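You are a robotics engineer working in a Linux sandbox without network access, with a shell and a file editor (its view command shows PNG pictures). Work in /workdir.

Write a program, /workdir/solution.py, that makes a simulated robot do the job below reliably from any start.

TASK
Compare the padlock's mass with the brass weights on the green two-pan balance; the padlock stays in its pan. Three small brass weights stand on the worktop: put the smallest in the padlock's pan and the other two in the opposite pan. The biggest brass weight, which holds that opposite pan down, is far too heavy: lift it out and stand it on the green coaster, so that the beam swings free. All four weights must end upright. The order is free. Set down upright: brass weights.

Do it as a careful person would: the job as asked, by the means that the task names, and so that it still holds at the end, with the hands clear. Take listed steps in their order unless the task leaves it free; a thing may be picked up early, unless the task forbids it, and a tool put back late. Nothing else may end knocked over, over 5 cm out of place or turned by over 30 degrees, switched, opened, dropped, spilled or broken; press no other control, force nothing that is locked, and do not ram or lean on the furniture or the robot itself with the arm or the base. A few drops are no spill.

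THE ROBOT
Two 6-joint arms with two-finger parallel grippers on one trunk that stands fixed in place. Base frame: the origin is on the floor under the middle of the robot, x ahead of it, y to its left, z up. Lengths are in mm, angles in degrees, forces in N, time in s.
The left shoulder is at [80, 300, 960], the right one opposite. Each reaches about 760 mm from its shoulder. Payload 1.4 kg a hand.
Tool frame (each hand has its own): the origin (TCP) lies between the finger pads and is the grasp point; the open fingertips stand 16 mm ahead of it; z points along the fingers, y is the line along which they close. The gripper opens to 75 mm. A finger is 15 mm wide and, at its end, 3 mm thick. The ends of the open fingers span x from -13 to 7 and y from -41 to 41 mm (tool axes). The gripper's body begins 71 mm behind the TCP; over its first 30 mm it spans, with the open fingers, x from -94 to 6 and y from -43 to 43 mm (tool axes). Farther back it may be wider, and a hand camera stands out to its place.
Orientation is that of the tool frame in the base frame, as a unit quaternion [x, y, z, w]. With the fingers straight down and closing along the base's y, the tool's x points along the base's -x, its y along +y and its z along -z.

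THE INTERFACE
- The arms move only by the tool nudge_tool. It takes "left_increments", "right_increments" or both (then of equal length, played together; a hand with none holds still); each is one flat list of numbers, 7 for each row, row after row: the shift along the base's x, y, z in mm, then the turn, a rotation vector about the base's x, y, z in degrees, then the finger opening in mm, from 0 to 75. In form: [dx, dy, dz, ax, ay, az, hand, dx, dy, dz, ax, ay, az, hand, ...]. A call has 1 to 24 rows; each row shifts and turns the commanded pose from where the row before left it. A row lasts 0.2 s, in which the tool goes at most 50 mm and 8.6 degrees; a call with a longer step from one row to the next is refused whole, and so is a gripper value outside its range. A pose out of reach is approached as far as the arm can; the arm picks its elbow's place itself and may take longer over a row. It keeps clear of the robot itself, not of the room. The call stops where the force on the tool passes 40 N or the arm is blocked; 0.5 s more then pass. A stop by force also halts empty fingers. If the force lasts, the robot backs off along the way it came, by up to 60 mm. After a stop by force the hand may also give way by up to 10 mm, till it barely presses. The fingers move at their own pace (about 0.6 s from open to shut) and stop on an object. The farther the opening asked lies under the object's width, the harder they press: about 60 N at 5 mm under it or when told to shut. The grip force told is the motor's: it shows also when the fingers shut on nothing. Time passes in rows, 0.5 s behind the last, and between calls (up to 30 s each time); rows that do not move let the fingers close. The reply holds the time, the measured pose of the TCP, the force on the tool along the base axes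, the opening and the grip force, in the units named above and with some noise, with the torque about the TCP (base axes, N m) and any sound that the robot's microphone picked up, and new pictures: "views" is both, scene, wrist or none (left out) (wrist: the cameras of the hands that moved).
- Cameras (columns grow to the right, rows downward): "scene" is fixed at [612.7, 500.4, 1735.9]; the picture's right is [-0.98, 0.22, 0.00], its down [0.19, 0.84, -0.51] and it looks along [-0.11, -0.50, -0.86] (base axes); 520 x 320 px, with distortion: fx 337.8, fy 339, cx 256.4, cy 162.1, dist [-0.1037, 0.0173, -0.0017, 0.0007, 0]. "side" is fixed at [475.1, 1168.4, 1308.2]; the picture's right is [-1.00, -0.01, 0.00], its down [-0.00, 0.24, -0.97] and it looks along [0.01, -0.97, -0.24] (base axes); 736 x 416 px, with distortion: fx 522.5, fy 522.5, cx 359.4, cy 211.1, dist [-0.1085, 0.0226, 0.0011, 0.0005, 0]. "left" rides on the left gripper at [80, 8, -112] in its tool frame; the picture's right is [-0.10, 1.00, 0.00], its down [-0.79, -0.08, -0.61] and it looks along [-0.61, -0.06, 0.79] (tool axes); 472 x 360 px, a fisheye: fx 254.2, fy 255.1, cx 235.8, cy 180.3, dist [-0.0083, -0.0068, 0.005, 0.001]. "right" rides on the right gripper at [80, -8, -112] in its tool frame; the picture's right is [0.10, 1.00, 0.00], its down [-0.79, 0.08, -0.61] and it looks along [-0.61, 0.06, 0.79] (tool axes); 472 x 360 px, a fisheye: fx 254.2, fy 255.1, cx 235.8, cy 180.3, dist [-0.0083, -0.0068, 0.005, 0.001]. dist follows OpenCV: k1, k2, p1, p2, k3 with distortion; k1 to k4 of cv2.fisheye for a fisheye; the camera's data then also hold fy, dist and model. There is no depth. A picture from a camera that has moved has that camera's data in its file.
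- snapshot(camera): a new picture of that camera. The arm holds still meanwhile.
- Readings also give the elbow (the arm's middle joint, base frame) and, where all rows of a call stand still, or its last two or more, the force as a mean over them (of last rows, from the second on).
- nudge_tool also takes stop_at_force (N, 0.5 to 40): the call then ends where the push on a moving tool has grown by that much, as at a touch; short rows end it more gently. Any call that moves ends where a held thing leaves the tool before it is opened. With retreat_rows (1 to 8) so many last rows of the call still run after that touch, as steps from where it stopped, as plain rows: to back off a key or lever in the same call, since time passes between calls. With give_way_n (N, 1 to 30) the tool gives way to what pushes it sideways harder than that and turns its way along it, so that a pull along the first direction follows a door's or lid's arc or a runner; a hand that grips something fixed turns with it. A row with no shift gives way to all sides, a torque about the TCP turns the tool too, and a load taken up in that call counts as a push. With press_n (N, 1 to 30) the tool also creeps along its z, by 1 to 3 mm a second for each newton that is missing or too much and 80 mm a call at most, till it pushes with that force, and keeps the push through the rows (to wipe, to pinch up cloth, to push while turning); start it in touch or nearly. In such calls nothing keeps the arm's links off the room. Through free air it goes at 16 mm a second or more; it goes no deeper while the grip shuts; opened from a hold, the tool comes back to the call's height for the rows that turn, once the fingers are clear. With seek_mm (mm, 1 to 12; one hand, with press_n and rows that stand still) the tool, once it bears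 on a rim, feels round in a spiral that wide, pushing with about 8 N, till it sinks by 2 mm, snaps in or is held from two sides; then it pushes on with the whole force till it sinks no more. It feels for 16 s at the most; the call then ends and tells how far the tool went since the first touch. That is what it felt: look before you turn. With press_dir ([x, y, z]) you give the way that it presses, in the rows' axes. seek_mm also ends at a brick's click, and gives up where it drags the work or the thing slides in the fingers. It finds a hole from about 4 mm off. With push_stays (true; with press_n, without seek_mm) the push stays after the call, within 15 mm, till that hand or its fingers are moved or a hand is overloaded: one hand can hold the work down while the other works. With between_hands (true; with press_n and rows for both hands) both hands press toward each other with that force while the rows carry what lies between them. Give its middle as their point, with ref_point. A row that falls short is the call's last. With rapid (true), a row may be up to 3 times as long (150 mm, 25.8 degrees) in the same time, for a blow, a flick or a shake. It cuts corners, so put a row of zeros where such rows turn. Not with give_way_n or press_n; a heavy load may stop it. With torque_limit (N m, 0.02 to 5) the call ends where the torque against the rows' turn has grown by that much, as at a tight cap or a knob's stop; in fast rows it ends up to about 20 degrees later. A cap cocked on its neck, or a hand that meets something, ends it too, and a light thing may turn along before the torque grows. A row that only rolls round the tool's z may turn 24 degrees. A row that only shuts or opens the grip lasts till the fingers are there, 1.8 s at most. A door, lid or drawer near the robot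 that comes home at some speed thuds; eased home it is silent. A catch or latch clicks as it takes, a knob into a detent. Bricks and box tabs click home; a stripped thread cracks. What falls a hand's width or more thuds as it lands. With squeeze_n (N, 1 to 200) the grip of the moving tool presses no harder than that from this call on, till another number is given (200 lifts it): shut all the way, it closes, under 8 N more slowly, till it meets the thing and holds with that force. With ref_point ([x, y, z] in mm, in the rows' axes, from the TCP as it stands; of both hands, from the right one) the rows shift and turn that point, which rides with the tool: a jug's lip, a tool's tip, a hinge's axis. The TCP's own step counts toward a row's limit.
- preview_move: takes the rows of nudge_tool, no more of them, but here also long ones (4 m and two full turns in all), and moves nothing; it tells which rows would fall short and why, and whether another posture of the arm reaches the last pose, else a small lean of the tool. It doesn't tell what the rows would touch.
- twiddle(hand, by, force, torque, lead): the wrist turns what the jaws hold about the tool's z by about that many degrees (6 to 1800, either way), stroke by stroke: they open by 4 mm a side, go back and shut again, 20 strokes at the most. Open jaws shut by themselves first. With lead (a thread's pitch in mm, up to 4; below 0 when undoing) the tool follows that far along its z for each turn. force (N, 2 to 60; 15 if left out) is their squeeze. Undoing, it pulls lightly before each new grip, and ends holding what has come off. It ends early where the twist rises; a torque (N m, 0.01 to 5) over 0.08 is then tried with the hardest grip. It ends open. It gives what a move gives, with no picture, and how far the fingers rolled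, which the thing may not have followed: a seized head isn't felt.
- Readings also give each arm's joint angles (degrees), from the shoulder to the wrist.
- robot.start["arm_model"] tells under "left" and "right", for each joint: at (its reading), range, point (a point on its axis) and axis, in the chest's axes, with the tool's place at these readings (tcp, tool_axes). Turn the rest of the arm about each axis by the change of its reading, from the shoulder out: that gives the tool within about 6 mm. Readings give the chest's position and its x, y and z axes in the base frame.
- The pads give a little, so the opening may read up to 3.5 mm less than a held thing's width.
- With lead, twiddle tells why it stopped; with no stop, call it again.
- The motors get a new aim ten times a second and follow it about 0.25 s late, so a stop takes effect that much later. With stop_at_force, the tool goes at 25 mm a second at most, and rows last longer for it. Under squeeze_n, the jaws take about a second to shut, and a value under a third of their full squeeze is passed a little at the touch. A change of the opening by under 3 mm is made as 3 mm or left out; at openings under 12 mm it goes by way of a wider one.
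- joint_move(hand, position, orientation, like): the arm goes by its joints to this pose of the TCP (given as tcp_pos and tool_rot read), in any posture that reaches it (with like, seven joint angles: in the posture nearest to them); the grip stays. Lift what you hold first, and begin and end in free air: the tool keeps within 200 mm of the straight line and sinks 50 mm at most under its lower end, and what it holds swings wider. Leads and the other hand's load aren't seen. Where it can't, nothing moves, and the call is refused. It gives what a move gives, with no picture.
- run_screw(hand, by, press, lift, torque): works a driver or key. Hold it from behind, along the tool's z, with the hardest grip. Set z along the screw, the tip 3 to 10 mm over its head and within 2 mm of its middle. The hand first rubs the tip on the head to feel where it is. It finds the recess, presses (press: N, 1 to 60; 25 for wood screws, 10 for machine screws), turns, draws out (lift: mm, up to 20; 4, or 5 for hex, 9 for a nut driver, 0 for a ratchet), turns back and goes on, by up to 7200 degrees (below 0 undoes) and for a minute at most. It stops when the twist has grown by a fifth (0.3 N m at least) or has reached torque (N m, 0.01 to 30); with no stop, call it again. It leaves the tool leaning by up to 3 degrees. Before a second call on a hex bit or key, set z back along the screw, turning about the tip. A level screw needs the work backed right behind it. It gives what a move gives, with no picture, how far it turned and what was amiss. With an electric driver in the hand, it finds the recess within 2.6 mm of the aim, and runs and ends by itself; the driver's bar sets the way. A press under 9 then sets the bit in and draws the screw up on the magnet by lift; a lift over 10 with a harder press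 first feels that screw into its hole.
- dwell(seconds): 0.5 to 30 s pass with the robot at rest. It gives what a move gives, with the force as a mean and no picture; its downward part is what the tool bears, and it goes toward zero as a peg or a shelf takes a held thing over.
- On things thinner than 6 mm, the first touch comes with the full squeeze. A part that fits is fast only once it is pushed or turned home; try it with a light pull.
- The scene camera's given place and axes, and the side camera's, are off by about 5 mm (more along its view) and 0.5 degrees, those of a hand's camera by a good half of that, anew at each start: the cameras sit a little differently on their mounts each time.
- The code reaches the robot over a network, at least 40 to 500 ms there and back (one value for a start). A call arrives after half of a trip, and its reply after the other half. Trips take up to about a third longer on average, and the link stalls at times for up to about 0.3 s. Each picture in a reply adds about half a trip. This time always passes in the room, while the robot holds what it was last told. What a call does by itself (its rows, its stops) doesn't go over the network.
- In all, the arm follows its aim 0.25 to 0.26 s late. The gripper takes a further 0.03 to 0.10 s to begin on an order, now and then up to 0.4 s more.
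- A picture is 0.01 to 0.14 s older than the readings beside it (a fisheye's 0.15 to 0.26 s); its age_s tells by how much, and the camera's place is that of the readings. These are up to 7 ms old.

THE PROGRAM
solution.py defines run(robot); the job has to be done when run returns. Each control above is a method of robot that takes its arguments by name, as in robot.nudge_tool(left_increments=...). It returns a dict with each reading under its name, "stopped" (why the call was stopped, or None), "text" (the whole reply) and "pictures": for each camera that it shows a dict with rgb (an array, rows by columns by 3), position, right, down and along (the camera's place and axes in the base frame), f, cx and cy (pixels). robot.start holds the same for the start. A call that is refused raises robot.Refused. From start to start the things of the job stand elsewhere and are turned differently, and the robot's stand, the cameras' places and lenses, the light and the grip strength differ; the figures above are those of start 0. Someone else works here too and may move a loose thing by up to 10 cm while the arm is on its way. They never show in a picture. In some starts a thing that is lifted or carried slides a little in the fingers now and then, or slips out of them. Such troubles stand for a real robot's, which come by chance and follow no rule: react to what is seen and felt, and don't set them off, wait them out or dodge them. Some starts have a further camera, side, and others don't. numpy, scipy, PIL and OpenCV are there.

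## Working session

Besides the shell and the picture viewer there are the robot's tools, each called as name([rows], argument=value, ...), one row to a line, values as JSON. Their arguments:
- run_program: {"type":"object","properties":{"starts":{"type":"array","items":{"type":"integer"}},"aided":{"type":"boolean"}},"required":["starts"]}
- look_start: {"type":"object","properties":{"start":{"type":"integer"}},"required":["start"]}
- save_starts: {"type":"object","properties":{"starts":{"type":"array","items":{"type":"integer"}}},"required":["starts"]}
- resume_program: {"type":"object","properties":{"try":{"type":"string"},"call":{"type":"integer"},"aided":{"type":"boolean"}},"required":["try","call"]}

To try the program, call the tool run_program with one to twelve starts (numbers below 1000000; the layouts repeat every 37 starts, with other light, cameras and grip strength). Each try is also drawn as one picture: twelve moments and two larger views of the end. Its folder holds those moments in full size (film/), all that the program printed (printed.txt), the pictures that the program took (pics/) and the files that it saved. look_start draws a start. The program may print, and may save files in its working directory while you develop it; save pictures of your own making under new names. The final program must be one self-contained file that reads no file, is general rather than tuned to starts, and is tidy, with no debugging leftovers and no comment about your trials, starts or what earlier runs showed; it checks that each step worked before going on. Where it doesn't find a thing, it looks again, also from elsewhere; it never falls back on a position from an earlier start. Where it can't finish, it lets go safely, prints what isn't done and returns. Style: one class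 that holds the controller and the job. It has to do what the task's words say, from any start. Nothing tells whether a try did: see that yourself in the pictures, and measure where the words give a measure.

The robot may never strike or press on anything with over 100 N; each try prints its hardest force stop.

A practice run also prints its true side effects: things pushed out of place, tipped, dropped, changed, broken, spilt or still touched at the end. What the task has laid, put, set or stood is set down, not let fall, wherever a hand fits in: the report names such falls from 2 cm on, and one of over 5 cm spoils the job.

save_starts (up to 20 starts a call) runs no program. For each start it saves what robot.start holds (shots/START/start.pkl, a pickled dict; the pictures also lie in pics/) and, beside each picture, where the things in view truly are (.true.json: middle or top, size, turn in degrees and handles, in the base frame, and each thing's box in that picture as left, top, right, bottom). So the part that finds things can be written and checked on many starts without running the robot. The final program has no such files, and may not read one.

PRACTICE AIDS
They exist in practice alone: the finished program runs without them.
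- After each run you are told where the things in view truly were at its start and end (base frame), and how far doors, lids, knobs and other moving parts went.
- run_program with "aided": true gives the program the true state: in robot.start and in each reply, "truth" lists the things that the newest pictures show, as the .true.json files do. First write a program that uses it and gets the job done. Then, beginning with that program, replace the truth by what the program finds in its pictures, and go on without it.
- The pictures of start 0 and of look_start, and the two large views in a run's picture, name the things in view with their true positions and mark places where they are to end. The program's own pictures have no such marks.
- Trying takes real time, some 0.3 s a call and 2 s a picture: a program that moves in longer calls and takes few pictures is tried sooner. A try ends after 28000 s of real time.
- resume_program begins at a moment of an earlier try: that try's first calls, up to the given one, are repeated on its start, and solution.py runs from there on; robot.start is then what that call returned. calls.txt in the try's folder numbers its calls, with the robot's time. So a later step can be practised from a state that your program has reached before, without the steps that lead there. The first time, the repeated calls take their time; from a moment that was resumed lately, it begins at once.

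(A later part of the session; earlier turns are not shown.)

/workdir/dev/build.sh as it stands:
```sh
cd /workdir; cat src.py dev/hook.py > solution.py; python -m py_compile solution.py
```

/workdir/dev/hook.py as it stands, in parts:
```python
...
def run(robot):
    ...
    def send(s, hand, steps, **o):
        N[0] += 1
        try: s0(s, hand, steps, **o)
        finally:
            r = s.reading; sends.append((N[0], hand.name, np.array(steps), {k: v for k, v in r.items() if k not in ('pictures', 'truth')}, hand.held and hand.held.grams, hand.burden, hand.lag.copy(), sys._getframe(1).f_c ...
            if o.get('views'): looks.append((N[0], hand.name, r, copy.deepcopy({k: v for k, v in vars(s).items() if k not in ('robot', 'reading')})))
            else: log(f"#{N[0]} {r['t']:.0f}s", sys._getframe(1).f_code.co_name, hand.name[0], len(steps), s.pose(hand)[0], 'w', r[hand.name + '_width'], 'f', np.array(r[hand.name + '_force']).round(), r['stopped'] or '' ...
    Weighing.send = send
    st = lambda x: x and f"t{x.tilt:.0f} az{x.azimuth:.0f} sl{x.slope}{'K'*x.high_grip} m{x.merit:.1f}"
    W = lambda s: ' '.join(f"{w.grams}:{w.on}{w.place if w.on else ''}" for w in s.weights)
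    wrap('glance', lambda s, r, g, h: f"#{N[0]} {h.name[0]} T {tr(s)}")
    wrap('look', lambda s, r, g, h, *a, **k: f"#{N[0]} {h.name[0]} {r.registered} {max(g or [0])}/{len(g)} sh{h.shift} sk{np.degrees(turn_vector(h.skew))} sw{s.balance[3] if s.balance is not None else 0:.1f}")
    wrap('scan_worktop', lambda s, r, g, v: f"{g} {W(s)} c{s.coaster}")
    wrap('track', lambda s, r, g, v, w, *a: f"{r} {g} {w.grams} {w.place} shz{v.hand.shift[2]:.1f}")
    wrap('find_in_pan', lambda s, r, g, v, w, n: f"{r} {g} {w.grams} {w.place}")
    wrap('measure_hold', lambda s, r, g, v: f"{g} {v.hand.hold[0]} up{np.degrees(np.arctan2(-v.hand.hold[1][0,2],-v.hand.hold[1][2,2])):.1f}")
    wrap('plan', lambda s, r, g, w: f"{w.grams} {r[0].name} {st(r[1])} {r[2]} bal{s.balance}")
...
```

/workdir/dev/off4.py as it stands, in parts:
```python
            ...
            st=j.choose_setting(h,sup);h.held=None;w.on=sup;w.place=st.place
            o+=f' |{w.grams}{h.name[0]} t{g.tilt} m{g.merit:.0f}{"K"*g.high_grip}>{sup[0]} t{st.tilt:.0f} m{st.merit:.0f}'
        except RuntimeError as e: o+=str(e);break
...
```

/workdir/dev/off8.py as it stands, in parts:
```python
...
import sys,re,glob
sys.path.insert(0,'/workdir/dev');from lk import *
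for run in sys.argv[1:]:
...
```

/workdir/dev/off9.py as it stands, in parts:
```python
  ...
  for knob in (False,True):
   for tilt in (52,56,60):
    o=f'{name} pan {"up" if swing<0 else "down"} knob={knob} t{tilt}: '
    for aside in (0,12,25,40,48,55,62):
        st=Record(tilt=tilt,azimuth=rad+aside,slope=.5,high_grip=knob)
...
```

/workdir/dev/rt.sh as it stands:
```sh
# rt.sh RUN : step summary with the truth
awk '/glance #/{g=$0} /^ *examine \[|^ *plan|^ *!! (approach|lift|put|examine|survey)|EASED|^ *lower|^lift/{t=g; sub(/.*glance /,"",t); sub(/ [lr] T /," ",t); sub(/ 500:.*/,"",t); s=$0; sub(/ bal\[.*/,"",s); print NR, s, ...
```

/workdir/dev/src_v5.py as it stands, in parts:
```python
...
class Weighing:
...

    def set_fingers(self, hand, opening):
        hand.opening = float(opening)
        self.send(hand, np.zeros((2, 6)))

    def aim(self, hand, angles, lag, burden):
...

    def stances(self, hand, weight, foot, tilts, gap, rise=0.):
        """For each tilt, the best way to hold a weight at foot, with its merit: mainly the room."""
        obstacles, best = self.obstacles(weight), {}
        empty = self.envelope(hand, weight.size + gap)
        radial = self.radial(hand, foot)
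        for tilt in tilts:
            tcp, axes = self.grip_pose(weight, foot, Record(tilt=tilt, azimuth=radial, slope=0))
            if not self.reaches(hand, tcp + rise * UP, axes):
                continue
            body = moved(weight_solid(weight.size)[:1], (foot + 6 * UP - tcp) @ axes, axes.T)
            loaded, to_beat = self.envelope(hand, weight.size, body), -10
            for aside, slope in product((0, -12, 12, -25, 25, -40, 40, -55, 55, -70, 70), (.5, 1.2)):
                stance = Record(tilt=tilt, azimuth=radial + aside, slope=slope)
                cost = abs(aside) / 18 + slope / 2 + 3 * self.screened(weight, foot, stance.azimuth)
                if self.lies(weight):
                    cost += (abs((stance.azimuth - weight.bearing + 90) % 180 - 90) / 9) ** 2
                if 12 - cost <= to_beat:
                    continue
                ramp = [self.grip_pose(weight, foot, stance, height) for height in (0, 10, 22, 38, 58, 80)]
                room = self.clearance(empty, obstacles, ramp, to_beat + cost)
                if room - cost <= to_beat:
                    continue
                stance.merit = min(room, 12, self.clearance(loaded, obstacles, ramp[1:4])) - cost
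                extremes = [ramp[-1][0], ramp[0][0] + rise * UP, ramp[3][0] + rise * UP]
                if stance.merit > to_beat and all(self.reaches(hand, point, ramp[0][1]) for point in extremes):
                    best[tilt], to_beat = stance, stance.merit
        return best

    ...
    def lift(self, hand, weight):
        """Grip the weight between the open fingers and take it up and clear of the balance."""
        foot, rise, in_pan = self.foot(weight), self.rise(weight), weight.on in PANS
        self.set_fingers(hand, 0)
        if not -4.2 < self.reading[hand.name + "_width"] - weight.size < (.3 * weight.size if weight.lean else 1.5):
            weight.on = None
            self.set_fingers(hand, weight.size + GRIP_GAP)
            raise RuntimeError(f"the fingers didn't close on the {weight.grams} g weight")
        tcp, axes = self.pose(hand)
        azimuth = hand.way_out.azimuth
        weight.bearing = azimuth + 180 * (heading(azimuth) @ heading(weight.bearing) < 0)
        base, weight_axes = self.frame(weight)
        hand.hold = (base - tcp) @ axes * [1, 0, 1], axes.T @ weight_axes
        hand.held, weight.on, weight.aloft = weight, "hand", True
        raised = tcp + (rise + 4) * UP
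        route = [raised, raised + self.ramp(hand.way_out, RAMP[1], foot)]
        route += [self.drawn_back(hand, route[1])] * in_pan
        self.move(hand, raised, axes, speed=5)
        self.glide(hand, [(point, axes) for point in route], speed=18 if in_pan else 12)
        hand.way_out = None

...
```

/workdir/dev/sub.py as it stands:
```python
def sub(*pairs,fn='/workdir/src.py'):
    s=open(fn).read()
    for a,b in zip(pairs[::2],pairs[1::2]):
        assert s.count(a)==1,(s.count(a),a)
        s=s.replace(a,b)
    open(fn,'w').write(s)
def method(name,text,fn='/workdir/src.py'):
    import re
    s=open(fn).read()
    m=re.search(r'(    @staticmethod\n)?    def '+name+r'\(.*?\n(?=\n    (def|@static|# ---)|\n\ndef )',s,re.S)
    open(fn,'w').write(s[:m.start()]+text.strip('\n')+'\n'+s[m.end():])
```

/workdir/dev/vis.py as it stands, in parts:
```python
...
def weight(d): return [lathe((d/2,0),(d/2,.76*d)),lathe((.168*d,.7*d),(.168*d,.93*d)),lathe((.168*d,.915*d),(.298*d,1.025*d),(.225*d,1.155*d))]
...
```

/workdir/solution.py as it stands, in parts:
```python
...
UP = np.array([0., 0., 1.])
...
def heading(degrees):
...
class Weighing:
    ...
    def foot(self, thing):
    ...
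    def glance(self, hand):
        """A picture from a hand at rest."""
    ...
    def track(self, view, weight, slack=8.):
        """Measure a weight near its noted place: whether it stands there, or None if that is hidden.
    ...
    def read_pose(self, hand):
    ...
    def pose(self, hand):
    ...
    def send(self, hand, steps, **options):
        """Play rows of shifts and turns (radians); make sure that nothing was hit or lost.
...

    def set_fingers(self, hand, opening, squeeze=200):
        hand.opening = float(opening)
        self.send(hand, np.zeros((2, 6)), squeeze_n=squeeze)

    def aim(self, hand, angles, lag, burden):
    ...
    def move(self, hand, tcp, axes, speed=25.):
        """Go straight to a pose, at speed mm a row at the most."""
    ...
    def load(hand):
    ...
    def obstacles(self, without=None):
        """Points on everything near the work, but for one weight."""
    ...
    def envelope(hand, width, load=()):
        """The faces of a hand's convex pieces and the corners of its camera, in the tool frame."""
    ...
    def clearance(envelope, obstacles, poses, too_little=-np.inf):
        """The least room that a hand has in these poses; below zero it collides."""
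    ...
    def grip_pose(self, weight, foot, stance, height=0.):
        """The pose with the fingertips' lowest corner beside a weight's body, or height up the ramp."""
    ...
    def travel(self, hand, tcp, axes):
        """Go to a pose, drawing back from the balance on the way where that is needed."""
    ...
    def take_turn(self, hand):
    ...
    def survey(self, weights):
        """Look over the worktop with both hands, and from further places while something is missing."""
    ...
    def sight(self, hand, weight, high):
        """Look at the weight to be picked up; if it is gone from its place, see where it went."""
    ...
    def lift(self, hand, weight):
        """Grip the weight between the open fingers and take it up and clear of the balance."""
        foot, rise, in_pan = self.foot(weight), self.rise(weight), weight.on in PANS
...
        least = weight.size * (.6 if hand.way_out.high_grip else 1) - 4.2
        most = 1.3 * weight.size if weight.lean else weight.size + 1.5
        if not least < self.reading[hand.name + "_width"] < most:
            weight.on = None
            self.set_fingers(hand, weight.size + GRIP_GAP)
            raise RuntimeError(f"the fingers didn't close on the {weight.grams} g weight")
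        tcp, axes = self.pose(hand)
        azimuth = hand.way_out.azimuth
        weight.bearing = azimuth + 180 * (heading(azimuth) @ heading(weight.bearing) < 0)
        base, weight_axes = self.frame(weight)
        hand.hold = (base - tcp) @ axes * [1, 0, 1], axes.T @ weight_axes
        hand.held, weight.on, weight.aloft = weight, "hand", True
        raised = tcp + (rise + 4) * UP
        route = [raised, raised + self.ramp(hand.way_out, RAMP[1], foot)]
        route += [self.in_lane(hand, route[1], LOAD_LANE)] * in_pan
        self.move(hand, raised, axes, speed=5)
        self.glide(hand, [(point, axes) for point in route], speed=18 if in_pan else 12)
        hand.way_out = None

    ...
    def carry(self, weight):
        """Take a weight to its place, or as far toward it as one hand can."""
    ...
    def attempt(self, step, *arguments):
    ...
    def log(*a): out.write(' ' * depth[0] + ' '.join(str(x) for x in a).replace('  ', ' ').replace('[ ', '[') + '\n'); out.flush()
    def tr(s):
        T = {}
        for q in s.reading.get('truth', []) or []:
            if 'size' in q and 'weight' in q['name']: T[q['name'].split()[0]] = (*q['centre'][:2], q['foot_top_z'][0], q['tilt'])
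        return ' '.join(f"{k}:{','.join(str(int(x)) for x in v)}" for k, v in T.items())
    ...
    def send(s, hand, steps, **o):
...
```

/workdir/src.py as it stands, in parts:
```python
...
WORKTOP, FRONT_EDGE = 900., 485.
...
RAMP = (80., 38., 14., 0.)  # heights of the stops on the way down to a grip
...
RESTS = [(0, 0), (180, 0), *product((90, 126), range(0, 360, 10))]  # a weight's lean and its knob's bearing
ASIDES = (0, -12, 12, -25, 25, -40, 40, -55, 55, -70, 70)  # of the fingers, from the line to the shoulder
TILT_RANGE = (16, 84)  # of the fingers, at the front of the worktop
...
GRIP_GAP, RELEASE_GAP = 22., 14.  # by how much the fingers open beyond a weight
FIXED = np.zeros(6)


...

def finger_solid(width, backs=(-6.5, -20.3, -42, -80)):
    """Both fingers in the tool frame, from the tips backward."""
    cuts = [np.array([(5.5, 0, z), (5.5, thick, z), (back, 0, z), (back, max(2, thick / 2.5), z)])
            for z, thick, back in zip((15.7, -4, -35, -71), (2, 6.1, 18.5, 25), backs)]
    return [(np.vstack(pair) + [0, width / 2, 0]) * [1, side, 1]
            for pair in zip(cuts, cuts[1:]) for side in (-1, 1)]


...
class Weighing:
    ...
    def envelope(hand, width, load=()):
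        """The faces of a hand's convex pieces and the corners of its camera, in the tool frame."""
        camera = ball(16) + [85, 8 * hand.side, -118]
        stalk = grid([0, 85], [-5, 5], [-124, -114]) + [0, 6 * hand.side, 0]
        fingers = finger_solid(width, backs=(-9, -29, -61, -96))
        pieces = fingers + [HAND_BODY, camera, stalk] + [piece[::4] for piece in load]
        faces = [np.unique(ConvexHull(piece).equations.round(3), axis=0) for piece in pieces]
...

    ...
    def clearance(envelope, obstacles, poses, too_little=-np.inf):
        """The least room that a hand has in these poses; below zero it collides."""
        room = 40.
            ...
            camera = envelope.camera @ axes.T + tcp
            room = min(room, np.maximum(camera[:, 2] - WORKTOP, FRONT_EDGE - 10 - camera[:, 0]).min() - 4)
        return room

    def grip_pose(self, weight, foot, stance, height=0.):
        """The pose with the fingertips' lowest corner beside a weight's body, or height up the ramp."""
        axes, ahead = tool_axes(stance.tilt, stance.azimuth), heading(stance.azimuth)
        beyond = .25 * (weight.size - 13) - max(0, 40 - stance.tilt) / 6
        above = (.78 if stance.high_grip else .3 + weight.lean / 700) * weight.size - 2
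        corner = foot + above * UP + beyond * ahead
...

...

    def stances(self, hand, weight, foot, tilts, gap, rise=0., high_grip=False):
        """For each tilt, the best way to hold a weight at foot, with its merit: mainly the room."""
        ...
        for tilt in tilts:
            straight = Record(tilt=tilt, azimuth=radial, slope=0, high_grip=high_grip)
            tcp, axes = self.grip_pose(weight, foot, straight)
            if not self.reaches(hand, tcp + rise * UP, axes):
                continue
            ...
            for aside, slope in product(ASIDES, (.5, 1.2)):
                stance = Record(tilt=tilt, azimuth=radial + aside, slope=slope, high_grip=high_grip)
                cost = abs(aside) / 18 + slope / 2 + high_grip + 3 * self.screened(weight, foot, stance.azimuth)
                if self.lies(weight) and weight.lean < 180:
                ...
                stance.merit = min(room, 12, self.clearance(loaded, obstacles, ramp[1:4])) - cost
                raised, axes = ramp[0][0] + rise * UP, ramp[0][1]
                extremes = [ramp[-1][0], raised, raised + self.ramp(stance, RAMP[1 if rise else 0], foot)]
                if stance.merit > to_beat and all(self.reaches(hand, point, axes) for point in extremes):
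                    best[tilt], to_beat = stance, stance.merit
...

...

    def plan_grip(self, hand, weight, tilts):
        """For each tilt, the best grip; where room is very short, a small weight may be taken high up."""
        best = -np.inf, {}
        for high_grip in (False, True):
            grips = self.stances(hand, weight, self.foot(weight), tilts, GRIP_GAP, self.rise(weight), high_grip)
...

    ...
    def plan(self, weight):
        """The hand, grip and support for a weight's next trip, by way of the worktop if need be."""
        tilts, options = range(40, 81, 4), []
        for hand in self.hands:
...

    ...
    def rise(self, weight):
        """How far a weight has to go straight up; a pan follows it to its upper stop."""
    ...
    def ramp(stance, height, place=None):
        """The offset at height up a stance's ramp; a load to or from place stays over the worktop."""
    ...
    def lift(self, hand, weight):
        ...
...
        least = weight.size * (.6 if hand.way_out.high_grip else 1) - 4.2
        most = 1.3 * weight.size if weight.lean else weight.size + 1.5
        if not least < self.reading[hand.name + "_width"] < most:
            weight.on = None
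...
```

```bash
cd /workdir && python - <<'EOF'
import sys; sys.path.insert(0,'/workdir/dev')
from sub import *
sub('''        self.set_fingers(hand, 0, squeeze=200 if weight.grams == 500 else 18)
''','''        self.set_fingers(hand, 0)
''','''    def set_fingers(self, hand, opening, squeeze=200):
        hand.opening = float(opening)
        self.send(hand, np.zeros((2, 6)), squeeze_n=squeeze)
''','''    def set_fingers(self, hand, opening):
        hand.opening = float(opening)
        self.send(hand, np.zeros((2, 6)))
''')
EOF
cat > dev/exp_probe.py <<'EOF'


def experiment(s):
    out = open('probe.txt', 'w')
    def P(*a): print(*a, file=out, flush=True)
    s.attempt(s.prepare); s.survey(s.weights)
    w = s.weights[3]; hand = s.hands[1]; s.take_turn(hand); s.set_fingers(hand, 43)
    def state():
        tcp, ax = s.pose(hand); env = s.envelope(hand, 43); cam = env.camera @ ax.T + tcp
        env.camera = env.camera * 0 + [0, 0, -100]
        T = {q['name']: q.get('centre') or q.get('top') for q in s.reading.get('truth', [])}
        return (f"tcp{tcp} tilt{np.degrees(np.arccos(-ax[2,2])):.1f} cam{cam[:,2].min()-900:.1f} room{s.clearance(env, s.obstacles(w), [(tcp, ax)]):.1f} "
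                f"lag{hand.command - s.read_pose(hand)[0]} f{np.array(s.reading['right_force']).round()} shz{hand.shift[2]:.1f} w{w.place} pan{T.get('right balance pan')}")
    st = Record(tilt=62, azimuth=45, slope=.5, high_grip=False)
    tcp, axes = s.grip_pose(w, s.foot(w) - 45 * heading(45), st, 0)
    s.travel(hand, tcp + 80 * UP, axes); s.sight(hand, w, True)
    s.move(hand, tcp + 32 * UP, axes, 10)
    for k in range(11):
        s.track(s.glance(hand), w); P('cam', state())
        s.send(hand, [np.r_[-1.5 * UP, 0, 0, 0]] * 2 + [np.zeros(6)])
    s.move(hand, tcp + 80 * UP, axes)
    for phase in ('down', 'up'):
        st = Record(tilt=52, azimuth=52, slope=.5, high_grip=False)
        s.take_turn(hand); s.set_fingers(hand, 43)
        tcp, axes = s.grip_pose(w, s.foot(w) - 30 * heading(52), st, 0)
        s.travel(hand, tcp + 80 * UP, axes); s.sight(hand, w, True)
        s.move(hand, tcp + 20 * UP - 10 * heading(52), axes, 10); s.track(s.glance(hand), w)
        tcp, axes = s.grip_pose(w, s.foot(w) - 24 * heading(52), st, 0)
        s.move(hand, tcp + 2 * UP, axes, 6)
        for k in range(11):
            s.track(s.glance(hand), w)
            P(phase, f"short{(s.grip_pose(w, s.foot(w), st)[0] - s.pose(hand)[0]) @ heading(52):.1f}", state())
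            s.send(hand, [np.r_[1.5 * heading(52), 0, 0, 0]] * 2 + [np.zeros(6)])
        s.move(hand, tcp + 80 * UP - 20 * heading(52), axes)
        if phase == 'down': s.carry(s.weights[0])
EOF
sh dev/build.sh; cat dev/exp_probe.py >> solution.py; python - <<'EOF'
import pickle
st,L=pickle.load(open('/workdir/runs/032_start172/log.pkl','rb'))
print([q for q in L[20][2]['truth'] if 'pan' in q['name']])
EOF
```

```text
[{'name': 'left balance pan', 'top': [680.0, 99.0, 1012.0], 'size': [80.0, 80.0], 'yaw': -90.0}, {'name': 'right balance pan', 'top': [680.0, -99.0, 980.0], 'size': [80.0, 80.0], 'yaw': -90.0}, {'name': 'right balance pan', 'centre': [680.0, -99.0, 982.0], 'moves': 'turns', 'axis': [1.0, 0.0, 0.0], 'pivot': [680.0, -99.0, 949.0], 'now': -9.0, 'shut_open': [-12.0, 12.0]}, {'name': 'two-pan balance', 'centre': [680.0, 0.0, 967.0], 'size': [280.0, 90.0, 135.0], 'yaw': -90.0, 'tilt': 0, 'foot_top_z': [900.0, 1035.0]}, {'name': 'left balance pan', 'centre': [680.0, 99.0, 1013.0], 'moves': 'turns', 'axis': [1.0, 0.0, 0.0], 'pivot': [680.0, 99.0, 981.0], 'now': -9.0, 'shut_open': [-12.0, 12.0]}]
```

run_program(starts=[24], aided=true)

```text
start 24: the program ran to its end; ended at 196 s after 134 calls; force stops 0; side effects: none; picture: runs/033_start24/film.png
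truly, at the start (base frame, mm): 20 g brass weight middle [534.0, 121.0, 909.0], turned -66.0 degrees; left balance pan top [680.0, 99.0, 1012.0], turned -90.0 degrees; 100 g brass weight middle [527.0, -108.0, 915.0], turned 8.0 degrees; right balance pan top [680.0, -99.0, 980.0], turned -90.0 degrees; 50 g brass weight middle [661.0, -170.0, 912.0], turned 70.0 degrees; 500 g brass weight middle [700.0, -99.0, 1006.0], turned 0.0 degrees; green coaster middle [544.0, 248.0, 902.0], turned -107.0 degrees; dishwasher start button middle [508.0, -212.0, 783.0], slid to -0.0 (shut 0.0, open 2.0); dishwasher power button middle [508.0, 126.0, 783.0], slid to -0.0 (shut 0.0, open 2.0); dishwasher program dial middle [499.0, 67.0, 789.0], turned to 0.0 degrees (shut 0.0, open 240.0); black patterned coffee saucer middle [713.0, 310.0, 908.0], turned 0.0 degrees; black patterned coffee cup middle [720.0, 313.0, 931.0], turned 19.0 degrees; right balance pan middle [680.0, -99.0, 982.0], turned to -9.0 degrees (shut -12.0, open 12.0); left balance pan middle [680.0, 99.0, 1013.0], turned to -9.0 degrees (shut -12.0, open 12.0); padlock middle [695.0, 96.0, 1019.0], turned 0.0 degrees; two-pan balance middle [680.0, 0.0, 967.0], turned -90.0 degrees
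truly, at the end (base frame, mm): 20 g brass weight middle [534.0, 121.0, 909.0], turned -66.0 degrees; left balance pan top [681.0, 100.0, 980.0], turned -89.0 degrees; 100 g brass weight middle [527.0, -108.0, 915.0], turned 8.0 degrees; right balance pan top [684.0, -98.0, 1012.0], turned -89.0 degrees; 50 g brass weight middle [661.0, -170.0, 912.0], turned 70.0 degrees; 500 g brass weight middle [549.0, 253.0, 931.0], turned 45.0 degrees; green coaster middle [544.0, 248.0, 902.0], turned -107.0 degrees; right balance pan middle [684.0, -98.0, 1013.0], turned to 9.0 degrees (shut -12.0, open 12.0); balance beam middle [683.0, 1.0, 965.0], turned to -9.0 degrees (shut -9.0, open 9.0); two-pan balance middle [683.0, 1.0, 967.0], turned -89.0 degrees; dishwasher start button middle [508.0, -212.0, 783.0], slid to -0.0 (shut 0.0, open 2.0); padlock middle [696.0, 98.0, 988.0], turned 1.0 degrees; left balance pan middle [681.0, 100.0, 982.0], turned to 9.0 degrees (shut -12.0, open 12.0); black patterned coffee cup middle [720.0, 313.0, 931.0], turned 19.0 degrees; dishwasher program dial middle [499.0, 67.0, 789.0], turned to 0.0 degrees (shut 0.0, open 240.0); black patterned coffee saucer middle [713.0, 310.0, 908.0], turned 0.0 degrees
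truly, parts that move: dishwasher start button slides from 0 (shut) to 2 (open) mm: -0 at the start, -0 to -0 on the way, -0 at the end; dishwasher power button slides from 0 (shut) to 2 (open) mm: -0 at the start, -0 to -0 on the way, -0 at the end; dishwasher program dial turns from 0 (shut) to 240 (open) degrees: 0 at the start, 0 to 0 on the way, 0 at the end; right balance pan turns from -12 (shut) to 12 (open) degrees: -9 at the start, -9 to -9 on the way, -9 at the end; left balance pan turns from -12 (shut) to 12 (open) degrees: -9 at the start, -9 to -9 on the way, -9 at the end; balance beam turns from -9 (shut) to 9 (open) degrees: 9 at the start, -9 to 9 on the way, -9 at the end; coffee machine button slides from 0 (shut) to 3 (open) mm: -0 at the start, -0 to -0 on the way, -0 at the end; right balance pan turns from -12 (shut) to 12 (open) degrees: 9 at the start, 9 to 9 on the way, 9 at the end
```

```bash
cd /workdir && sed 's/  */ /g; s/\[ /[/g' runs/033_start24/probe.txt
```

```text
cam tcp[628.7 -214.6 945.9] tilt62.2 cam9.8 room40.0 lag[-2. 0. -8.6] f[-0. 0. 2.] shz-2.2 w[669.9 -165.2] pan[680.0, -99.0, 982.0]
cam tcp[627.9 -214.7 938.5] tilt62.1 cam2.7 room40.0 lag[-1.2 0.1 -5.8] f[-2. -0. 1.] shz-3.8 w[663.7 -172.3] pan[680.0, -99.0, 982.0]
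cam tcp[628.5 -214.8 937.3] tilt62.3 cam1.0 room40.0 lag[-1.8 0.2 -7.9] f[0. -0. 1.] shz-4.1 w[661.7 -174.9] pan[680.0, -99.0, 982.0]
cam tcp[629.1 -214.8 934.4] tilt62.2 cam-1.7 room40.0 lag[-2.4 0.2 -7.7] f[-0. 0. 1.] shz-3.8 w[661. -175.8] pan[680.0, -99.0, 982.0]
cam tcp[629.6 -214.5 931.9] tilt62.2 cam-4.3 room38.7 lag[-2.9 -0.1 -8.5] f[-0. -0. 3.] shz-4.1 w[659.9 -176.4] pan[680.0, -99.0, 982.0]
cam tcp[629.7 -214.7 931.9] tilt62.2 cam-4.2 room38.8 lag[-3. 0.1 -11.4] f[2. -1. 4.] shz-4.0 w[659.5 -177.1] pan[680.0, -99.0, 982.0]
cam tcp[629.8 -214.8 931.9] tilt62.4 cam-4.6 room38.8 lag[-3.1 0.2 -14.4] f[3. -1. 5.] shz-4.0 w[659.5 -177. ] pan[680.0, -99.0, 982.0]
cam tcp[630.1 -215. 932.4] tilt62.5 cam-4.3 room38.9 lag[-3.4 0.4 -17.6] f[3. -1. 7.] shz-3.7 w[661.3 -174.7] pan[680.0, -99.0, 982.0]
cam tcp[630.8 -215.3 933.1] tilt62.7 cam-4.1 room38.8 lag[-4.1 0.7 -20.8] f[3. -0. 8.] shz-3.2 w[660.6 -175.5] pan[680.0, -99.0, 982.0]
cam tcp[631.1 -215.4 933.3] tilt62.8 cam-4.2 room38.8 lag[-4.4 0.8 -23.8] f[2. -1. 9.] shz-3.0 w[660.7 -175.2] pan[680.0, -99.0, 982.0]
cam tcp[631.3 -215.9 933.4] tilt62.8 cam-4.1 room39.0 lag[-4.6 1.3 -26.7] f[2. -1. 9.] shz-2.8 w[660.4 -175.8] pan[680.0, -99.0, 982.0]
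down short25.9 tcp[644.7 -198.6 927.2] tilt52.6 cam15.5 room22.0 lag[1.5 1.8 -2.5] f[-7. -0. -0.] shz-3.0 w[662.5 -170.8] pan[680.0, -99.0, 982.0]
down short19.7 tcp[647.9 -196.2 927.6] tilt52.9 cam15.3 room18.6 lag[0.1 1.7 -3.6] f[-8. -0. -1.] shz-3.7 w[661.3 -172.8] pan[680.0, -99.0, 982.0]
down short16.9 tcp[650. -193.6 928.4] tilt52.7 cam16.4 room15.0 lag[-0.1 1.5 -4.2] f[-3. -1. -0.] shz-3.5 w[661.6 -172.3] pan[680.0, -99.0, 982.0]
down short15.7 tcp[651.1 -191.9 928.8] tilt52.8 cam16.6 room13.1 lag[0.6 2.2 -4.6] f[-8. -1. -1.] shz-3.5 w[662. -171.7] pan[680.0, -99.0, 982.0]
down short10.5 tcp[653.6 -188.9 928.7] tilt52.9 cam16.2 room9.4 lag[-0. 1.5 -4.4] f[-8. -1. -1.] shz-3.4 w[661.2 -172.7] pan[680.0, -99.0, 982.0]
down short7.6 tcp[655.2 -186. 929.8] tilt52.9 cam17.3 room6.0 lag[0.2 1. -5.5] f[-9. -0. -1.] shz-3.4 w[661.3 -172.3] pan[680.0, -99.0, 982.0]
down short9.1 tcp[657.4 -184.5 930.9] tilt52.9 cam18.5 room3.4 lag[-0.1 1.9 -5.6] f[-8. -0. -1.] shz-2.4 w[663.3 -168.8] pan[680.0, -99.0, 982.0]
down short6.6 tcp[660.1 -182. 930.1] tilt52.9 cam17.6 room-0.1 lag[-1. 1.7 -4.4] f[-8. -1. -1.] shz-2.0 w[663.9 -167.8] pan[680.0, -99.0, 982.0]
down short4.1 tcp[661.6 -179.8 930.6] tilt52.9 cam18.1 room-1.9 lag[-0.7 1.9 -5.2] f[-8. 0. -2.] shz-2.3 w[663.8 -167.5] pan[680.0, -99.0, 982.0]
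down short1.6 tcp[663.2 -178.2 930.6] tilt52.8 cam18.4 room-1.4 lag[-0.4 2.6 -5.1] f[-9. -1. -1.] shz-2.2 w[663.6 -167.6] pan[680.0, -99.0, 982.0]
down short2.5 tcp[662.7 -178. 930.6] tilt52.4 cam19.3 room-1.2 lag[1.9 4.8 -4.8] f[-10. -2. 0.] shz-1.9 w[664. -167.] pan[680.0, -99.0, 982.0]
up short23.2 tcp[645.6 -198.3 924.1] tilt52.0 cam14.1 room23.2 lag[1. 1. -2.3] f[-8. 0. -0.] shz-3.7 w[661.1 -172.1] pan[680.0, -99.0, 1013.0]
up short18.5 tcp[649.9 -196.3 924. ] tilt52.3 cam13.1 room19.0 lag[-1.5 1.4 -2. ] f[-8. 1. -1.] shz-3.5 w[661. -172.7] pan[680.0, -99.0, 1013.0]
up short14.7 tcp[651.5 -193.6 923.7] tilt52.2 cam13.0 room16.0 lag[-1.2 1.1 -1.9] f[-5. -1. -0.] shz-3.7 w[660.6 -173.2] pan[680.0, -99.0, 1013.0]
up short13.1 tcp[652.4 -191.6 924.3] tilt52.4 cam13.2 room14.5 lag[-0.3 1.4 -2.5] f[-8. -0. -1.] shz-3.7 w[660.9 -172.8] pan[680.0, -99.0, 1013.0]
up short10.1 tcp[654.8 -188.2 926. ] tilt52.3 cam15.1 room11.3 lag[-0.8 0.4 -3.8] f[-8. 0. -1.] shz-3.3 w[661.5 -171.7] pan[680.0, -99.0, 1013.0]
up short11.7 tcp[656.4 -186.6 926.3] tilt52.3 cam15.5 room9.8 lag[-0.6 1.2 -3.3] f[-8. -0. -0.] shz-2.5 w[663.1 -168.1] pan[680.0, -99.0, 1013.0]
up short10.1 tcp[656.3 -184.2 926.2] tilt52.1 cam15.8 room7.7 lag[1.4 1.1 -3.2] f[-8. -1. -2.] shz-2.5 w[663.3 -168. ] pan[680.0, -99.0, 1013.0]
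up short8.0 tcp[656.1 -184.1 925.9] tilt51.8 cam16.2 room7.3 lag[3.4 3.4 -3.3] f[-9. -3. 0.] shz-2.9 w[662.3 -169.9] pan[680.0, -99.0, 1013.0]
up short10.7 tcp[656.2 -184.1 927. ] tilt51.4 cam18.3 room6.3 lag[5.2 5.7 -3.9] f[-12. -3. 1.] shz-2.4 w[663.7 -167.5] pan[680.0, -99.0, 1013.0]
up short8.5 tcp[656.9 -183.9 926.9] tilt51.2 cam18.7 room5.5 lag[6.3 7.9 -4. ] f[-12. -4. -1.] shz-2.6 w[662.6 -168.8] pan[681.0, -99.0, 1013.0]
up short9.0 tcp[658.6 -183.7 927.3] tilt51.3 cam19.0 room4.3 lag[6.5 10.1 -4. ] f[-12. -4. -1.] shz-2.2 w[663.3 -167.1] pan[682.0, -98.0, 1013.0]
```

```bash
cd /workdir && cat > /tmp/e4.py <<'EOF'
import sys,re; sys.path.insert(0,'/workdir/dev')
from sub import *
sub('''def finger_solid(width, backs=(-6.5, -20.3, -42, -80)):
    """Both fingers in the tool frame, from the tips backward."""
    cuts = [np.array([(5.5, 0, z), (5.5, thick, z), (back, 0, z), (back, max(2, thick / 2.5), z)])
            for z, thick, back in zip((15.7, -4, -35, -71), (2, 6.1, 18.5, 25), backs)]
''','''def finger_solid(width, profile=FINGER):
    """Both fingers in the tool frame, from the tips backward."""
    cuts = [np.array([(5.5, 0, z), (5.5, thick, z), (back, 0, z), (back, max(2, thick / 2.5), z)])
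            for z, thick, back in profile]
''',
'''FIXED = np.zeros(6)
''','''FINGER = [(15.7, 2, -6.5), (-4, 6.1, -20.3), (-35, 18.5, -42), (-71, 25, -80)]  # z, thickness, x of its back
FINGER_BOUNDS = [(15.7, 2, -9), (-4, 6.1, -29), (-31, 17, -56), (-48, 21, -86), (-71, 25, -96)]
FIXED = np.zeros(6)
''',
'''finger_solid(width, backs=(-9, -29, -61, -96))''','''finger_solid(width, FINGER_BOUNDS)''',
'''np.maximum(camera[:, 2] - WORKTOP, FRONT_EDGE - 10 - camera[:, 0]).min() - 4)''','''np.maximum(camera[:, 2] - WORKTOP + 2, FRONT_EDGE - 14 - camera[:, 0]).min())''',
'''(.78 if stance.high_grip''','''(.67 if stance.high_grip''',
'''-40, 40, -55, 55, -70, 70)''','''-40, 40, -48, 48, -57, 57, -70, 70)''',
'''tilts, options = range(40, 81, 4), []''','''tilts, options = [40, 44, 48, *range(52, 60, 2), *range(60, 81, 4)], []''')
EOF
python /tmp/e4.py && sh dev/build.sh && sed -i 's/for tilt in (52,56,60)/for tilt in (52,54,56,58,60)/; s/(0,12,25,40,48,55,62)/(25,40,48,57)/; s/,(.box.,grid(\[-94,6\],\[-43,43\],\[-71,-170\])))/,)/' dev/off9.py && python dev/off9.py | head -10; (timeout 500 python dev/off4.py $(seq 0 18) > /tmp/o1.txt & timeout 500 python dev/off4.py $(seq 19 36) > /tmp/o2.txt; wait); cat /tmp/o1.txt /tmp/o2.txt | grep -E "K|m-|m[0-5][>K ]|reach|can't" | cut -c1-210; cat /tmp/o1.txt /tmp/o2.txt | wc -l; cat /tmp/o1.txt /tmp/o2.txt | grep -o "|[0-9]*[lr] t[0-9]*" | grep -v 500r | sed 's/.* //' | sort | uniq -c | tr '\n' ' '
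```

```text
round pan up knob=False t52: 25:-4 40:-4 48:-1X 57:2xX  cam 8
round pan up knob=False t54: 25:-4 40:-0 48:3X 57:3xX  cam 3
round pan up knob=False t56: 25:-2 40:4 48:3X 57:4xX  cam -3
round pan up knob=False t58: 25:1 40:2 48:6 57:9xX  cam -8
round pan up knob=False t60: 25:3 40:7 48:10 57:12xX  cam -14
round pan up knob=True t52: 25:-4 40:-5 48:-4xX 57:-1xX  cam 16
round pan up knob=True t54: 25:-4 40:-4 48:-1X 57:3xX  cam 10
round pan up knob=True t56: 25:-4 40:-1 48:2X 57:5xX  cam 5
round pan up knob=True t58: 25:-3 40:3 48:5 57:8xX  cam -1
round pan up knob=True t60: 25:1 40:6 48:9 57:10xX  cam -6
24 |500r t72 m10>c t72 m11 |20l t54 m12>l t54 m9 |100r t56 m12>r t60 m9 |50r t54 m-1>r t54 m10 8s
36 |500r t64 m11>c t64 m12 |20r t54 m3>l t62 m6 |100r t54 m8>r t54 m8 |50r t56 m12>r t56 m7 12s
37
     10 t40       3 t44       4 t48      42 t52      28 t54      40 t56 
```

```bash
cd /workdir && cat > /tmp/e5.py <<'EOF'
import sys,re; sys.path.insert(0,'/workdir/dev')
from sub import *
sub('''camera[:, 2] - WORKTOP + 2,''','''camera[:, 2] - WORKTOP + 6,''',
'''        above = (.67 if stance.high_grip else .3 + weight.lean / 700) * weight.size - 2
''','''        above = (.3 + weight.lean / 700) * weight.size - 2
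''',
'''gap, rise=0., high_grip=False):''','''gap, rise=0.):''',
'''            straight = Record(tilt=tilt, azimuth=radial, slope=0, high_grip=high_grip)
            tcp, axes = self.grip_pose(weight, foot, straight)
''','''            tcp, axes = self.grip_pose(weight, foot, Record(tilt=tilt, azimuth=radial, slope=0))
''',
''', slope=slope, high_grip=high_grip)''',''', slope=slope)''',
''' + high_grip + 3 *''',''' + 3 *''',
'''        least = weight.size * (.6 if hand.way_out.high_grip else 1) - 4.2
''','',
'''        if not least < self''','''        if not weight.size - 4.2 < self''',
'''        """The pose with the fingertips' lowest corner beside a weight's body, or height up the ramp."""
''','''        """The pose with the fingertips' lowest corner low on a weight's body, or height up the ramp."""
''')
method('plan_grip','''
    def plan_grip(self, hand, weight, tilts):
        return self.stances(hand, weight, self.foot(weight), tilts, GRIP_GAP, self.rise(weight))
''')
EOF
python /tmp/e5.py && sed -i "s/{'K'\*x.high_grip}//" dev/hook.py && sed -i 's/{"K"\*g.high_grip}//' dev/off4.py && sh dev/build.sh; grep -c high_grip src.py; (timeout 500 python dev/off4.py $(seq 0 18) > /tmp/o1.txt & timeout 500 python dev/off4.py $(seq 19 36) > /tmp/o2.txt; wait); cat /tmp/o1.txt /tmp/o2.txt | grep -E "K|m-|m[0-6][>K ]|reach|can't" | cut -c1-210; cat /tmp/o1.txt /tmp/o2.txt | wc -l
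```

```text
0
24 |500r t72 m10>c t72 m11 |20l t54 m12>l t54 m9 |100r t56 m12>r t60 m9 |50r t56 m1>r t56 m10 8s
36 |500r t64 m11>c t64 m12 |20r t54 m4>l t62 m6 |100r t56 m8>r t56 m9 |50r t56 m12>r t56 m11 10s
37
```

run_program(starts=[24], aided=true)

```text
start 24: the program ran to its end; ended at 355 s after 202 calls; force stops 0; side effects: none; picture: runs/034_start24/film.png
truly, at the start (base frame, mm): 20 g brass weight middle [534.0, 121.0, 909.0], turned -66.0 degrees; left balance pan top [680.0, 99.0, 1012.0], turned -90.0 degrees; 100 g brass weight middle [527.0, -108.0, 915.0], turned 8.0 degrees; right balance pan top [680.0, -99.0, 980.0], turned -90.0 degrees; 50 g brass weight middle [661.0, -170.0, 912.0], turned 70.0 degrees; 500 g brass weight middle [700.0, -99.0, 1006.0], turned 0.0 degrees; green coaster middle [544.0, 248.0, 902.0], turned -107.0 degrees; dishwasher start button middle [508.0, -212.0, 783.0], slid to -0.0 (shut 0.0, open 2.0); dishwasher power button middle [508.0, 126.0, 783.0], slid to -0.0 (shut 0.0, open 2.0); dishwasher program dial middle [499.0, 67.0, 789.0], turned to 0.0 degrees (shut 0.0, open 240.0); black patterned coffee saucer middle [713.0, 310.0, 908.0], turned 0.0 degrees; black patterned coffee cup middle [720.0, 313.0, 931.0], turned 19.0 degrees; right balance pan middle [680.0, -99.0, 982.0], turned to -9.0 degrees (shut -12.0, open 12.0); left balance pan middle [680.0, 99.0, 1013.0], turned to -9.0 degrees (shut -12.0, open 12.0); padlock middle [695.0, 96.0, 1019.0], turned 0.0 degrees; two-pan balance middle [680.0, 0.0, 967.0], turned -90.0 degrees
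truly, at the end (base frame, mm): 20 g brass weight middle [657.0, 108.0, 1005.0], turned -63.0 degrees; left balance pan top [680.0, 100.0, 996.0], turned -90.0 degrees; 100 g brass weight middle [694.0, -120.0, 1011.0], turned 1.0 degrees; right balance pan top [680.0, -100.0, 996.0], turned -90.0 degrees; 50 g brass weight middle [655.0, -106.0, 1008.0], turned 28.0 degrees; 500 g brass weight middle [550.0, 256.0, 931.0], turned 31.0 degrees; green coaster middle [544.0, 248.0, 902.0], turned -107.0 degrees; dishwasher start button middle [508.0, -212.0, 783.0], slid to -0.0 (shut 0.0, open 2.0); black patterned coffee cup middle [720.0, 313.0, 931.0], turned 19.0 degrees; black patterned coffee saucer middle [713.0, 310.0, 908.0], turned 0.0 degrees; dishwasher power button middle [508.0, 126.0, 783.0], slid to -0.0 (shut 0.0, open 2.0); right balance pan middle [680.0, -100.0, 997.0], turned to 0.0 degrees (shut -12.0, open 12.0); left balance pan middle [680.0, 100.0, 997.0], turned to 0.0 degrees (shut -12.0, open 12.0); dishwasher program dial middle [499.0, 67.0, 789.0], turned to 0.0 degrees (shut 0.0, open 240.0); padlock middle [695.0, 98.0, 1003.0], turned 0.0 degrees; water glass middle [730.0, 590.0, 963.0], turned 25.0 degrees
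truly, parts that move: dishwasher start button slides from 0 (shut) to 2 (open) mm: -0 at the start, -0 to -0 on the way, -0 at the end; dishwasher power button slides from 0 (shut) to 2 (open) mm: -0 at the start, -0 to -0 on the way, -0 at the end; dishwasher program dial turns from 0 (shut) to 240 (open) degrees: 0 at the start, 0 to 0 on the way, 0 at the end; right balance pan turns from -12 (shut) to 12 (open) degrees: -9 at the start, -9 to -9 on the way, -9 at the end; left balance pan turns from -12 (shut) to 12 (open) degrees: -9 at the start, -9 to -9 on the way, -9 at the end; balance beam turns from -9 (shut) to 9 (open) degrees: 9 at the start, -9 to 9 on the way, -0 at the end; coffee machine button slides from 0 (shut) to 3 (open) mm: -0 at the start, -0 to -0 on the way, -0 at the end; right balance pan turns from -12 (shut) to 12 (open) degrees: 9 at the start, 9 to 9 on the way, 9 at the end
Trouble: a pose is out of the right arm's reach.
Trouble: the fingers don't get round the 50 g weight.
```

```bash
cd /workdir && sh dev/rt.sh 034_start24 | cut -c1-170; grep -n -B14 "out of the right" runs/034_start24/log.txt | cut -c1-150 | sed 's/ T .*//' | head -18; awk '/^plan 50 /{n++} n==1' runs/034_start24/log.txt | cut -c1-150 | sed 's/500:.*//; s/20:[^ ]* //' | sed -n '8,52p'
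```

```text
31 plan 500 right t76 az5 sl0.5 m9.5 coaster | #12 20:534,121,900,0 100:527,-108,900,0 50:661,-170,900,0
57 lift right 500 | #25 20:534,121,900,0 100:527,-108,900,0 50:661,-170,900,0
79 lower [547.1 246.7 923.8] | #33 20:534,121,900,0 100:527,-108,900,0 50:661,-170,900,0
93 plan 20 left t52 az-21 sl0.5 m11.8 left pan | #44 20:534,121,900,0 100:527,-108,900,0 50:661,-170,900,0
117 lift left 20 | #55 20:534,121,900,0 100:527,-108,900,0 50:661,-170,900,0
144 lower [654.5 103.9 996.9] | #64 20:634,113,1017,1 100:527,-108,900,0 50:661,-170,900,0
157 plan 100 right t56 az22 sl0.5 m11.8 right pan | #75 20:657,107,980,0 100:527,-108,900,0 50:661,-170,900,0
180 lift right 100 | #85 20:657,107,980,0 100:527,-108,900,0 50:661,-170,900,0
205 !! put ("a pose is out of the right arm's reach") | #94 20:657,107,980,0 100:636,-134,1041,2 50:661,-170,900,0
226 lower [526.3 -3.7 920.3] | #100 20:657,107,980,0 100:526,2,938,1 50:661,-170,900,0
239 plan 100 right t56 az32 sl0.5 m11.8 right pan | #110 20:657,107,980,0 100:529,6,900,0 50:661,-170,900,0
265 lift right 100 | #122 20:657,107,980,0 100:529,6,900,0 50:661,-170,900,0
292 lower [691.1 -127.1 1031.5] | #131 20:657,107,980,0 100:672,-124,1045,7 50:661,-170,900,0
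305 plan 50 right t54 az52 sl0.5 m0.7 right pan | #141 20:657,107,980,0 100:694,-119,1012,0 50:661,-170,900,0
332 EASED [2.8 18.3 -4.6] | #152 20:657,108,995,0 100:694,-120,997,0 50:661,-170,900,0
341 EASED [-6. 20.2 -0.6] | #156 20:657,108,995,0 100:694,-120,997,0 50:661,-170,900,0
344 !! approach ("the fingers don't get round the 50 g weight") | #162 20:657,108,987,0 100:694,-120,1005,0 50:661,-170,900,0
348 plan 50 right t56 az60 sl1.2 m-0.5 right pan | #162 20:657,108,987,0 100:694,-120,1005,0 50:661,-170,900,0
376 lift right 50 | #179 20:657,107,980,0 100:694,-119,1012,0 50:661,-170,900,0
402 lower [650.6 -114.6 1028.9] | #188 20:657,107,980,0 100:694,-119,1012,0 50:636,-111,1049,1
190-  #90 167s glide r 13 [550.5 -108.3 1113.6] w 24.6 f [-5. -2. -4.] 
191- move [652.1 -137.9 1112.3]
192-  #91 169s glide r 10 [653.7 -139.7 1116.7] w 24.6 f [-7. -1. -5.] 
193- glance #92 r
194- look #92 r True 0.67/6 sh[2.8 -3.8 -2.8] sk[1.5 1.1 0.1] sw-15.4
195- measure_hold [0.84] [12.2 0.3 17.9] up55.7
196- scan_worktop [] 500:coaster[553.8 250.9] 20:left pan[665.1 102.5] 100:hand[532.8 -114.8] 50:worktop[663.8 -175.7] c[550.4 248.5]
197- choose_setting t56 az15 sl1.2 m8.1 [689.5 -127.6]
198- move [637.9 -142. 1069.6]
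199-  #93 173s glide r 7 [636.7 -140.9 1062.9] w 24.6 f [7. 2. -0.] 
200- glance #94 r
201- look #94 r True 0.43/1 sh[0.4 -5.1 -4.4] sk[1.4 0.9 0. ] sw-15.4
202- measure_hold [0.72] [12.1 0.3 18.2] up56.2
203- move [681.7 -130.1 1042.7]
204:  !! move RuntimeError("a pose is out of the right arm's reach")
205: !! put RuntimeError("a pose is out of the right arm's reach")
 glance #145 r T 100:694,-119,1012,0 50:661,-170,900,0 
 look #145 r False 0.33/3 sh[5.6 -5.2 -4. ] sk[1.6 1.2 -0.2] sw-16.0
 track True [0.64] 50 [670.6 -176.1] shz-2.8
 move [654.1 -196.8 955.9]
  #146 264s glide r 8 [653.3 -196.  954.8] w 43.6 f [-7. -1. -1.] 
 glance #147 r T 100:694,-119,1012,0 50:661,-170,900,0 
 track True [0.56] 50 [669.8 -170.6] shz-2.4
 move [660.8 -182.  931.9]
  #148 266s glide r 5 [661.2 -181.1 930.6] w 43.6 f [-5. -1. -1.] 
 glance #149 r T 100:694,-119,1012,0 50:661,-170,900,0 
 track True [0.56] 50 [669.8 -169.4] shz-2.5
 move [664.5 -176.  919.9]
  #150 269s glide r 5 [663. -180.9 925. ] w 43.6 f [-3. -2. 0.] 
  #151 270s glide r 4 [663.7 -180.7 917.5] w 43.6 f [2. -4. 4.] 
 glance #152 r T 100:694,-120,997,0 50:661,-170,900,0 
 track True [0.59] 50 [669. -169.6] shz-3.3
 trim [664.4 -175.4 917.9]
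  #153 272s trim r 3 [663.9 -180.2 916.7] w 43.6 f [-1. -5. 3.] 
  #154 273s trim r 3 [663.5 -179.7 916.7] w 43.6 f [-6. -6. 3.] 
  #155 275s eases_off r 4 [663.8 -180.7 917. ] w 43.6 f [0. -4. 3.] 
  EASED [2.8 18.3 -4.6]
 glance #156 r T 100:694,-120,997,0 50:661,-170,900,0 
 track True [0.56] 50 [668.4 -170.5] shz-3.8
 trim [663.7 -176.4 917.9]
  #157 277s trim r 3 [664.9 -179.7 916.5] w 43.4 f [3. -4. 2.] 
  #158 278s trim r 3 [665.3 -179.  918. ] w 43.4 f [-1. -4. 2.] 
  #159 279s trim r 3 [665.3 -178.8 917.8] w 43.4 f [-5. -4. 0.] 
  #160 280s trim r 3 [664.9 -178.3 918.1] w 43.3 f [-2. -5. 0.] 
  #161 282s eases_off r 4 [666.9 -177.8 925. ] w 43.4 f [-7. -2. -1.] 
  EASED [-6. 20.2 -0.6]
 glance #162 r T 100:694,-120,1005,0 50:661,-170,900,0 
 track True [0.61] 50 [668.3 -169.5] shz-3.4
 !! approach RuntimeError("the fingers don't get round the 50 g weight")
move [645.1 -205.1 995.4]
 #163 285s glide r 12 [644.3 -196.6 990.3] w 43.6 f [-1. 1. -2.] 
 #164 287s glide r 4 [644.1 -204.2 993.4] w 43.6 f [8. 0. 2.] 
```

```bash
cd /workdir && cat > /tmp/e6.py <<'EOF'
import sys,re; sys.path.insert(0,'/workdir/dev')
from sub import *
sub('''(-48, 21, -86)''','''(-44, 21, -87)''',
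'''                raised, axes = ramp[0][0] + rise * UP, ramp[0][1]
                extremes = [ramp[-1][0], raised, raised + self.ramp(stance, RAMP[1 if rise else 0], foot)]
''','''                tcp, axes = ramp[0]
                way_out = rise * UP + self.ramp(stance, RAMP[1 if rise else 0], foot)
                extremes = [ramp[-1][0], tcp + max(rise, 15) * UP, tcp + way_out]
''')
EOF
python /tmp/e6.py && sh dev/build.sh;  (timeout 500 python dev/off4.py $(seq 0 18) > /tmp/o1.txt & timeout 500 python dev/off4.py $(seq 19 36) > /tmp/o2.txt; wait); cat /tmp/o1.txt /tmp/o2.txt | grep -E "K|m-|m[0-6][>K ]|reach|can't" | cut -c1-210; cat /tmp/o1.txt /tmp/o2.txt | wc -l; python dev/off9.py | head -5
```

```text
24 |500r t72 m10>c t72 m11 |20l t54 m12>l t54 m9 |100r t56 m12>r t60 m9 |50r t56 m-0>r t56 m10 9s
36 |500r t64 m11>c t64 m12 |20l t56 m2>l t56 m8 |100r t56 m7>r t56 m8 |50r t56 m12>r t56 m7 14s
37
round pan up knob=False t52: 25:-4 40:-5 48:-3X 57:0xX  cam 8
round pan up knob=False t54: 25:-4 40:-3 48:-0X 57:3xX  cam 3
round pan up knob=False t56: 25:-4 40:0 48:3X 57:3xX  cam -3
round pan up knob=False t58: 25:-2 40:3 48:3 57:3xX  cam -8
round pan up knob=False t60: 25:1 40:2 48:5 57:8xX  cam -14
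```

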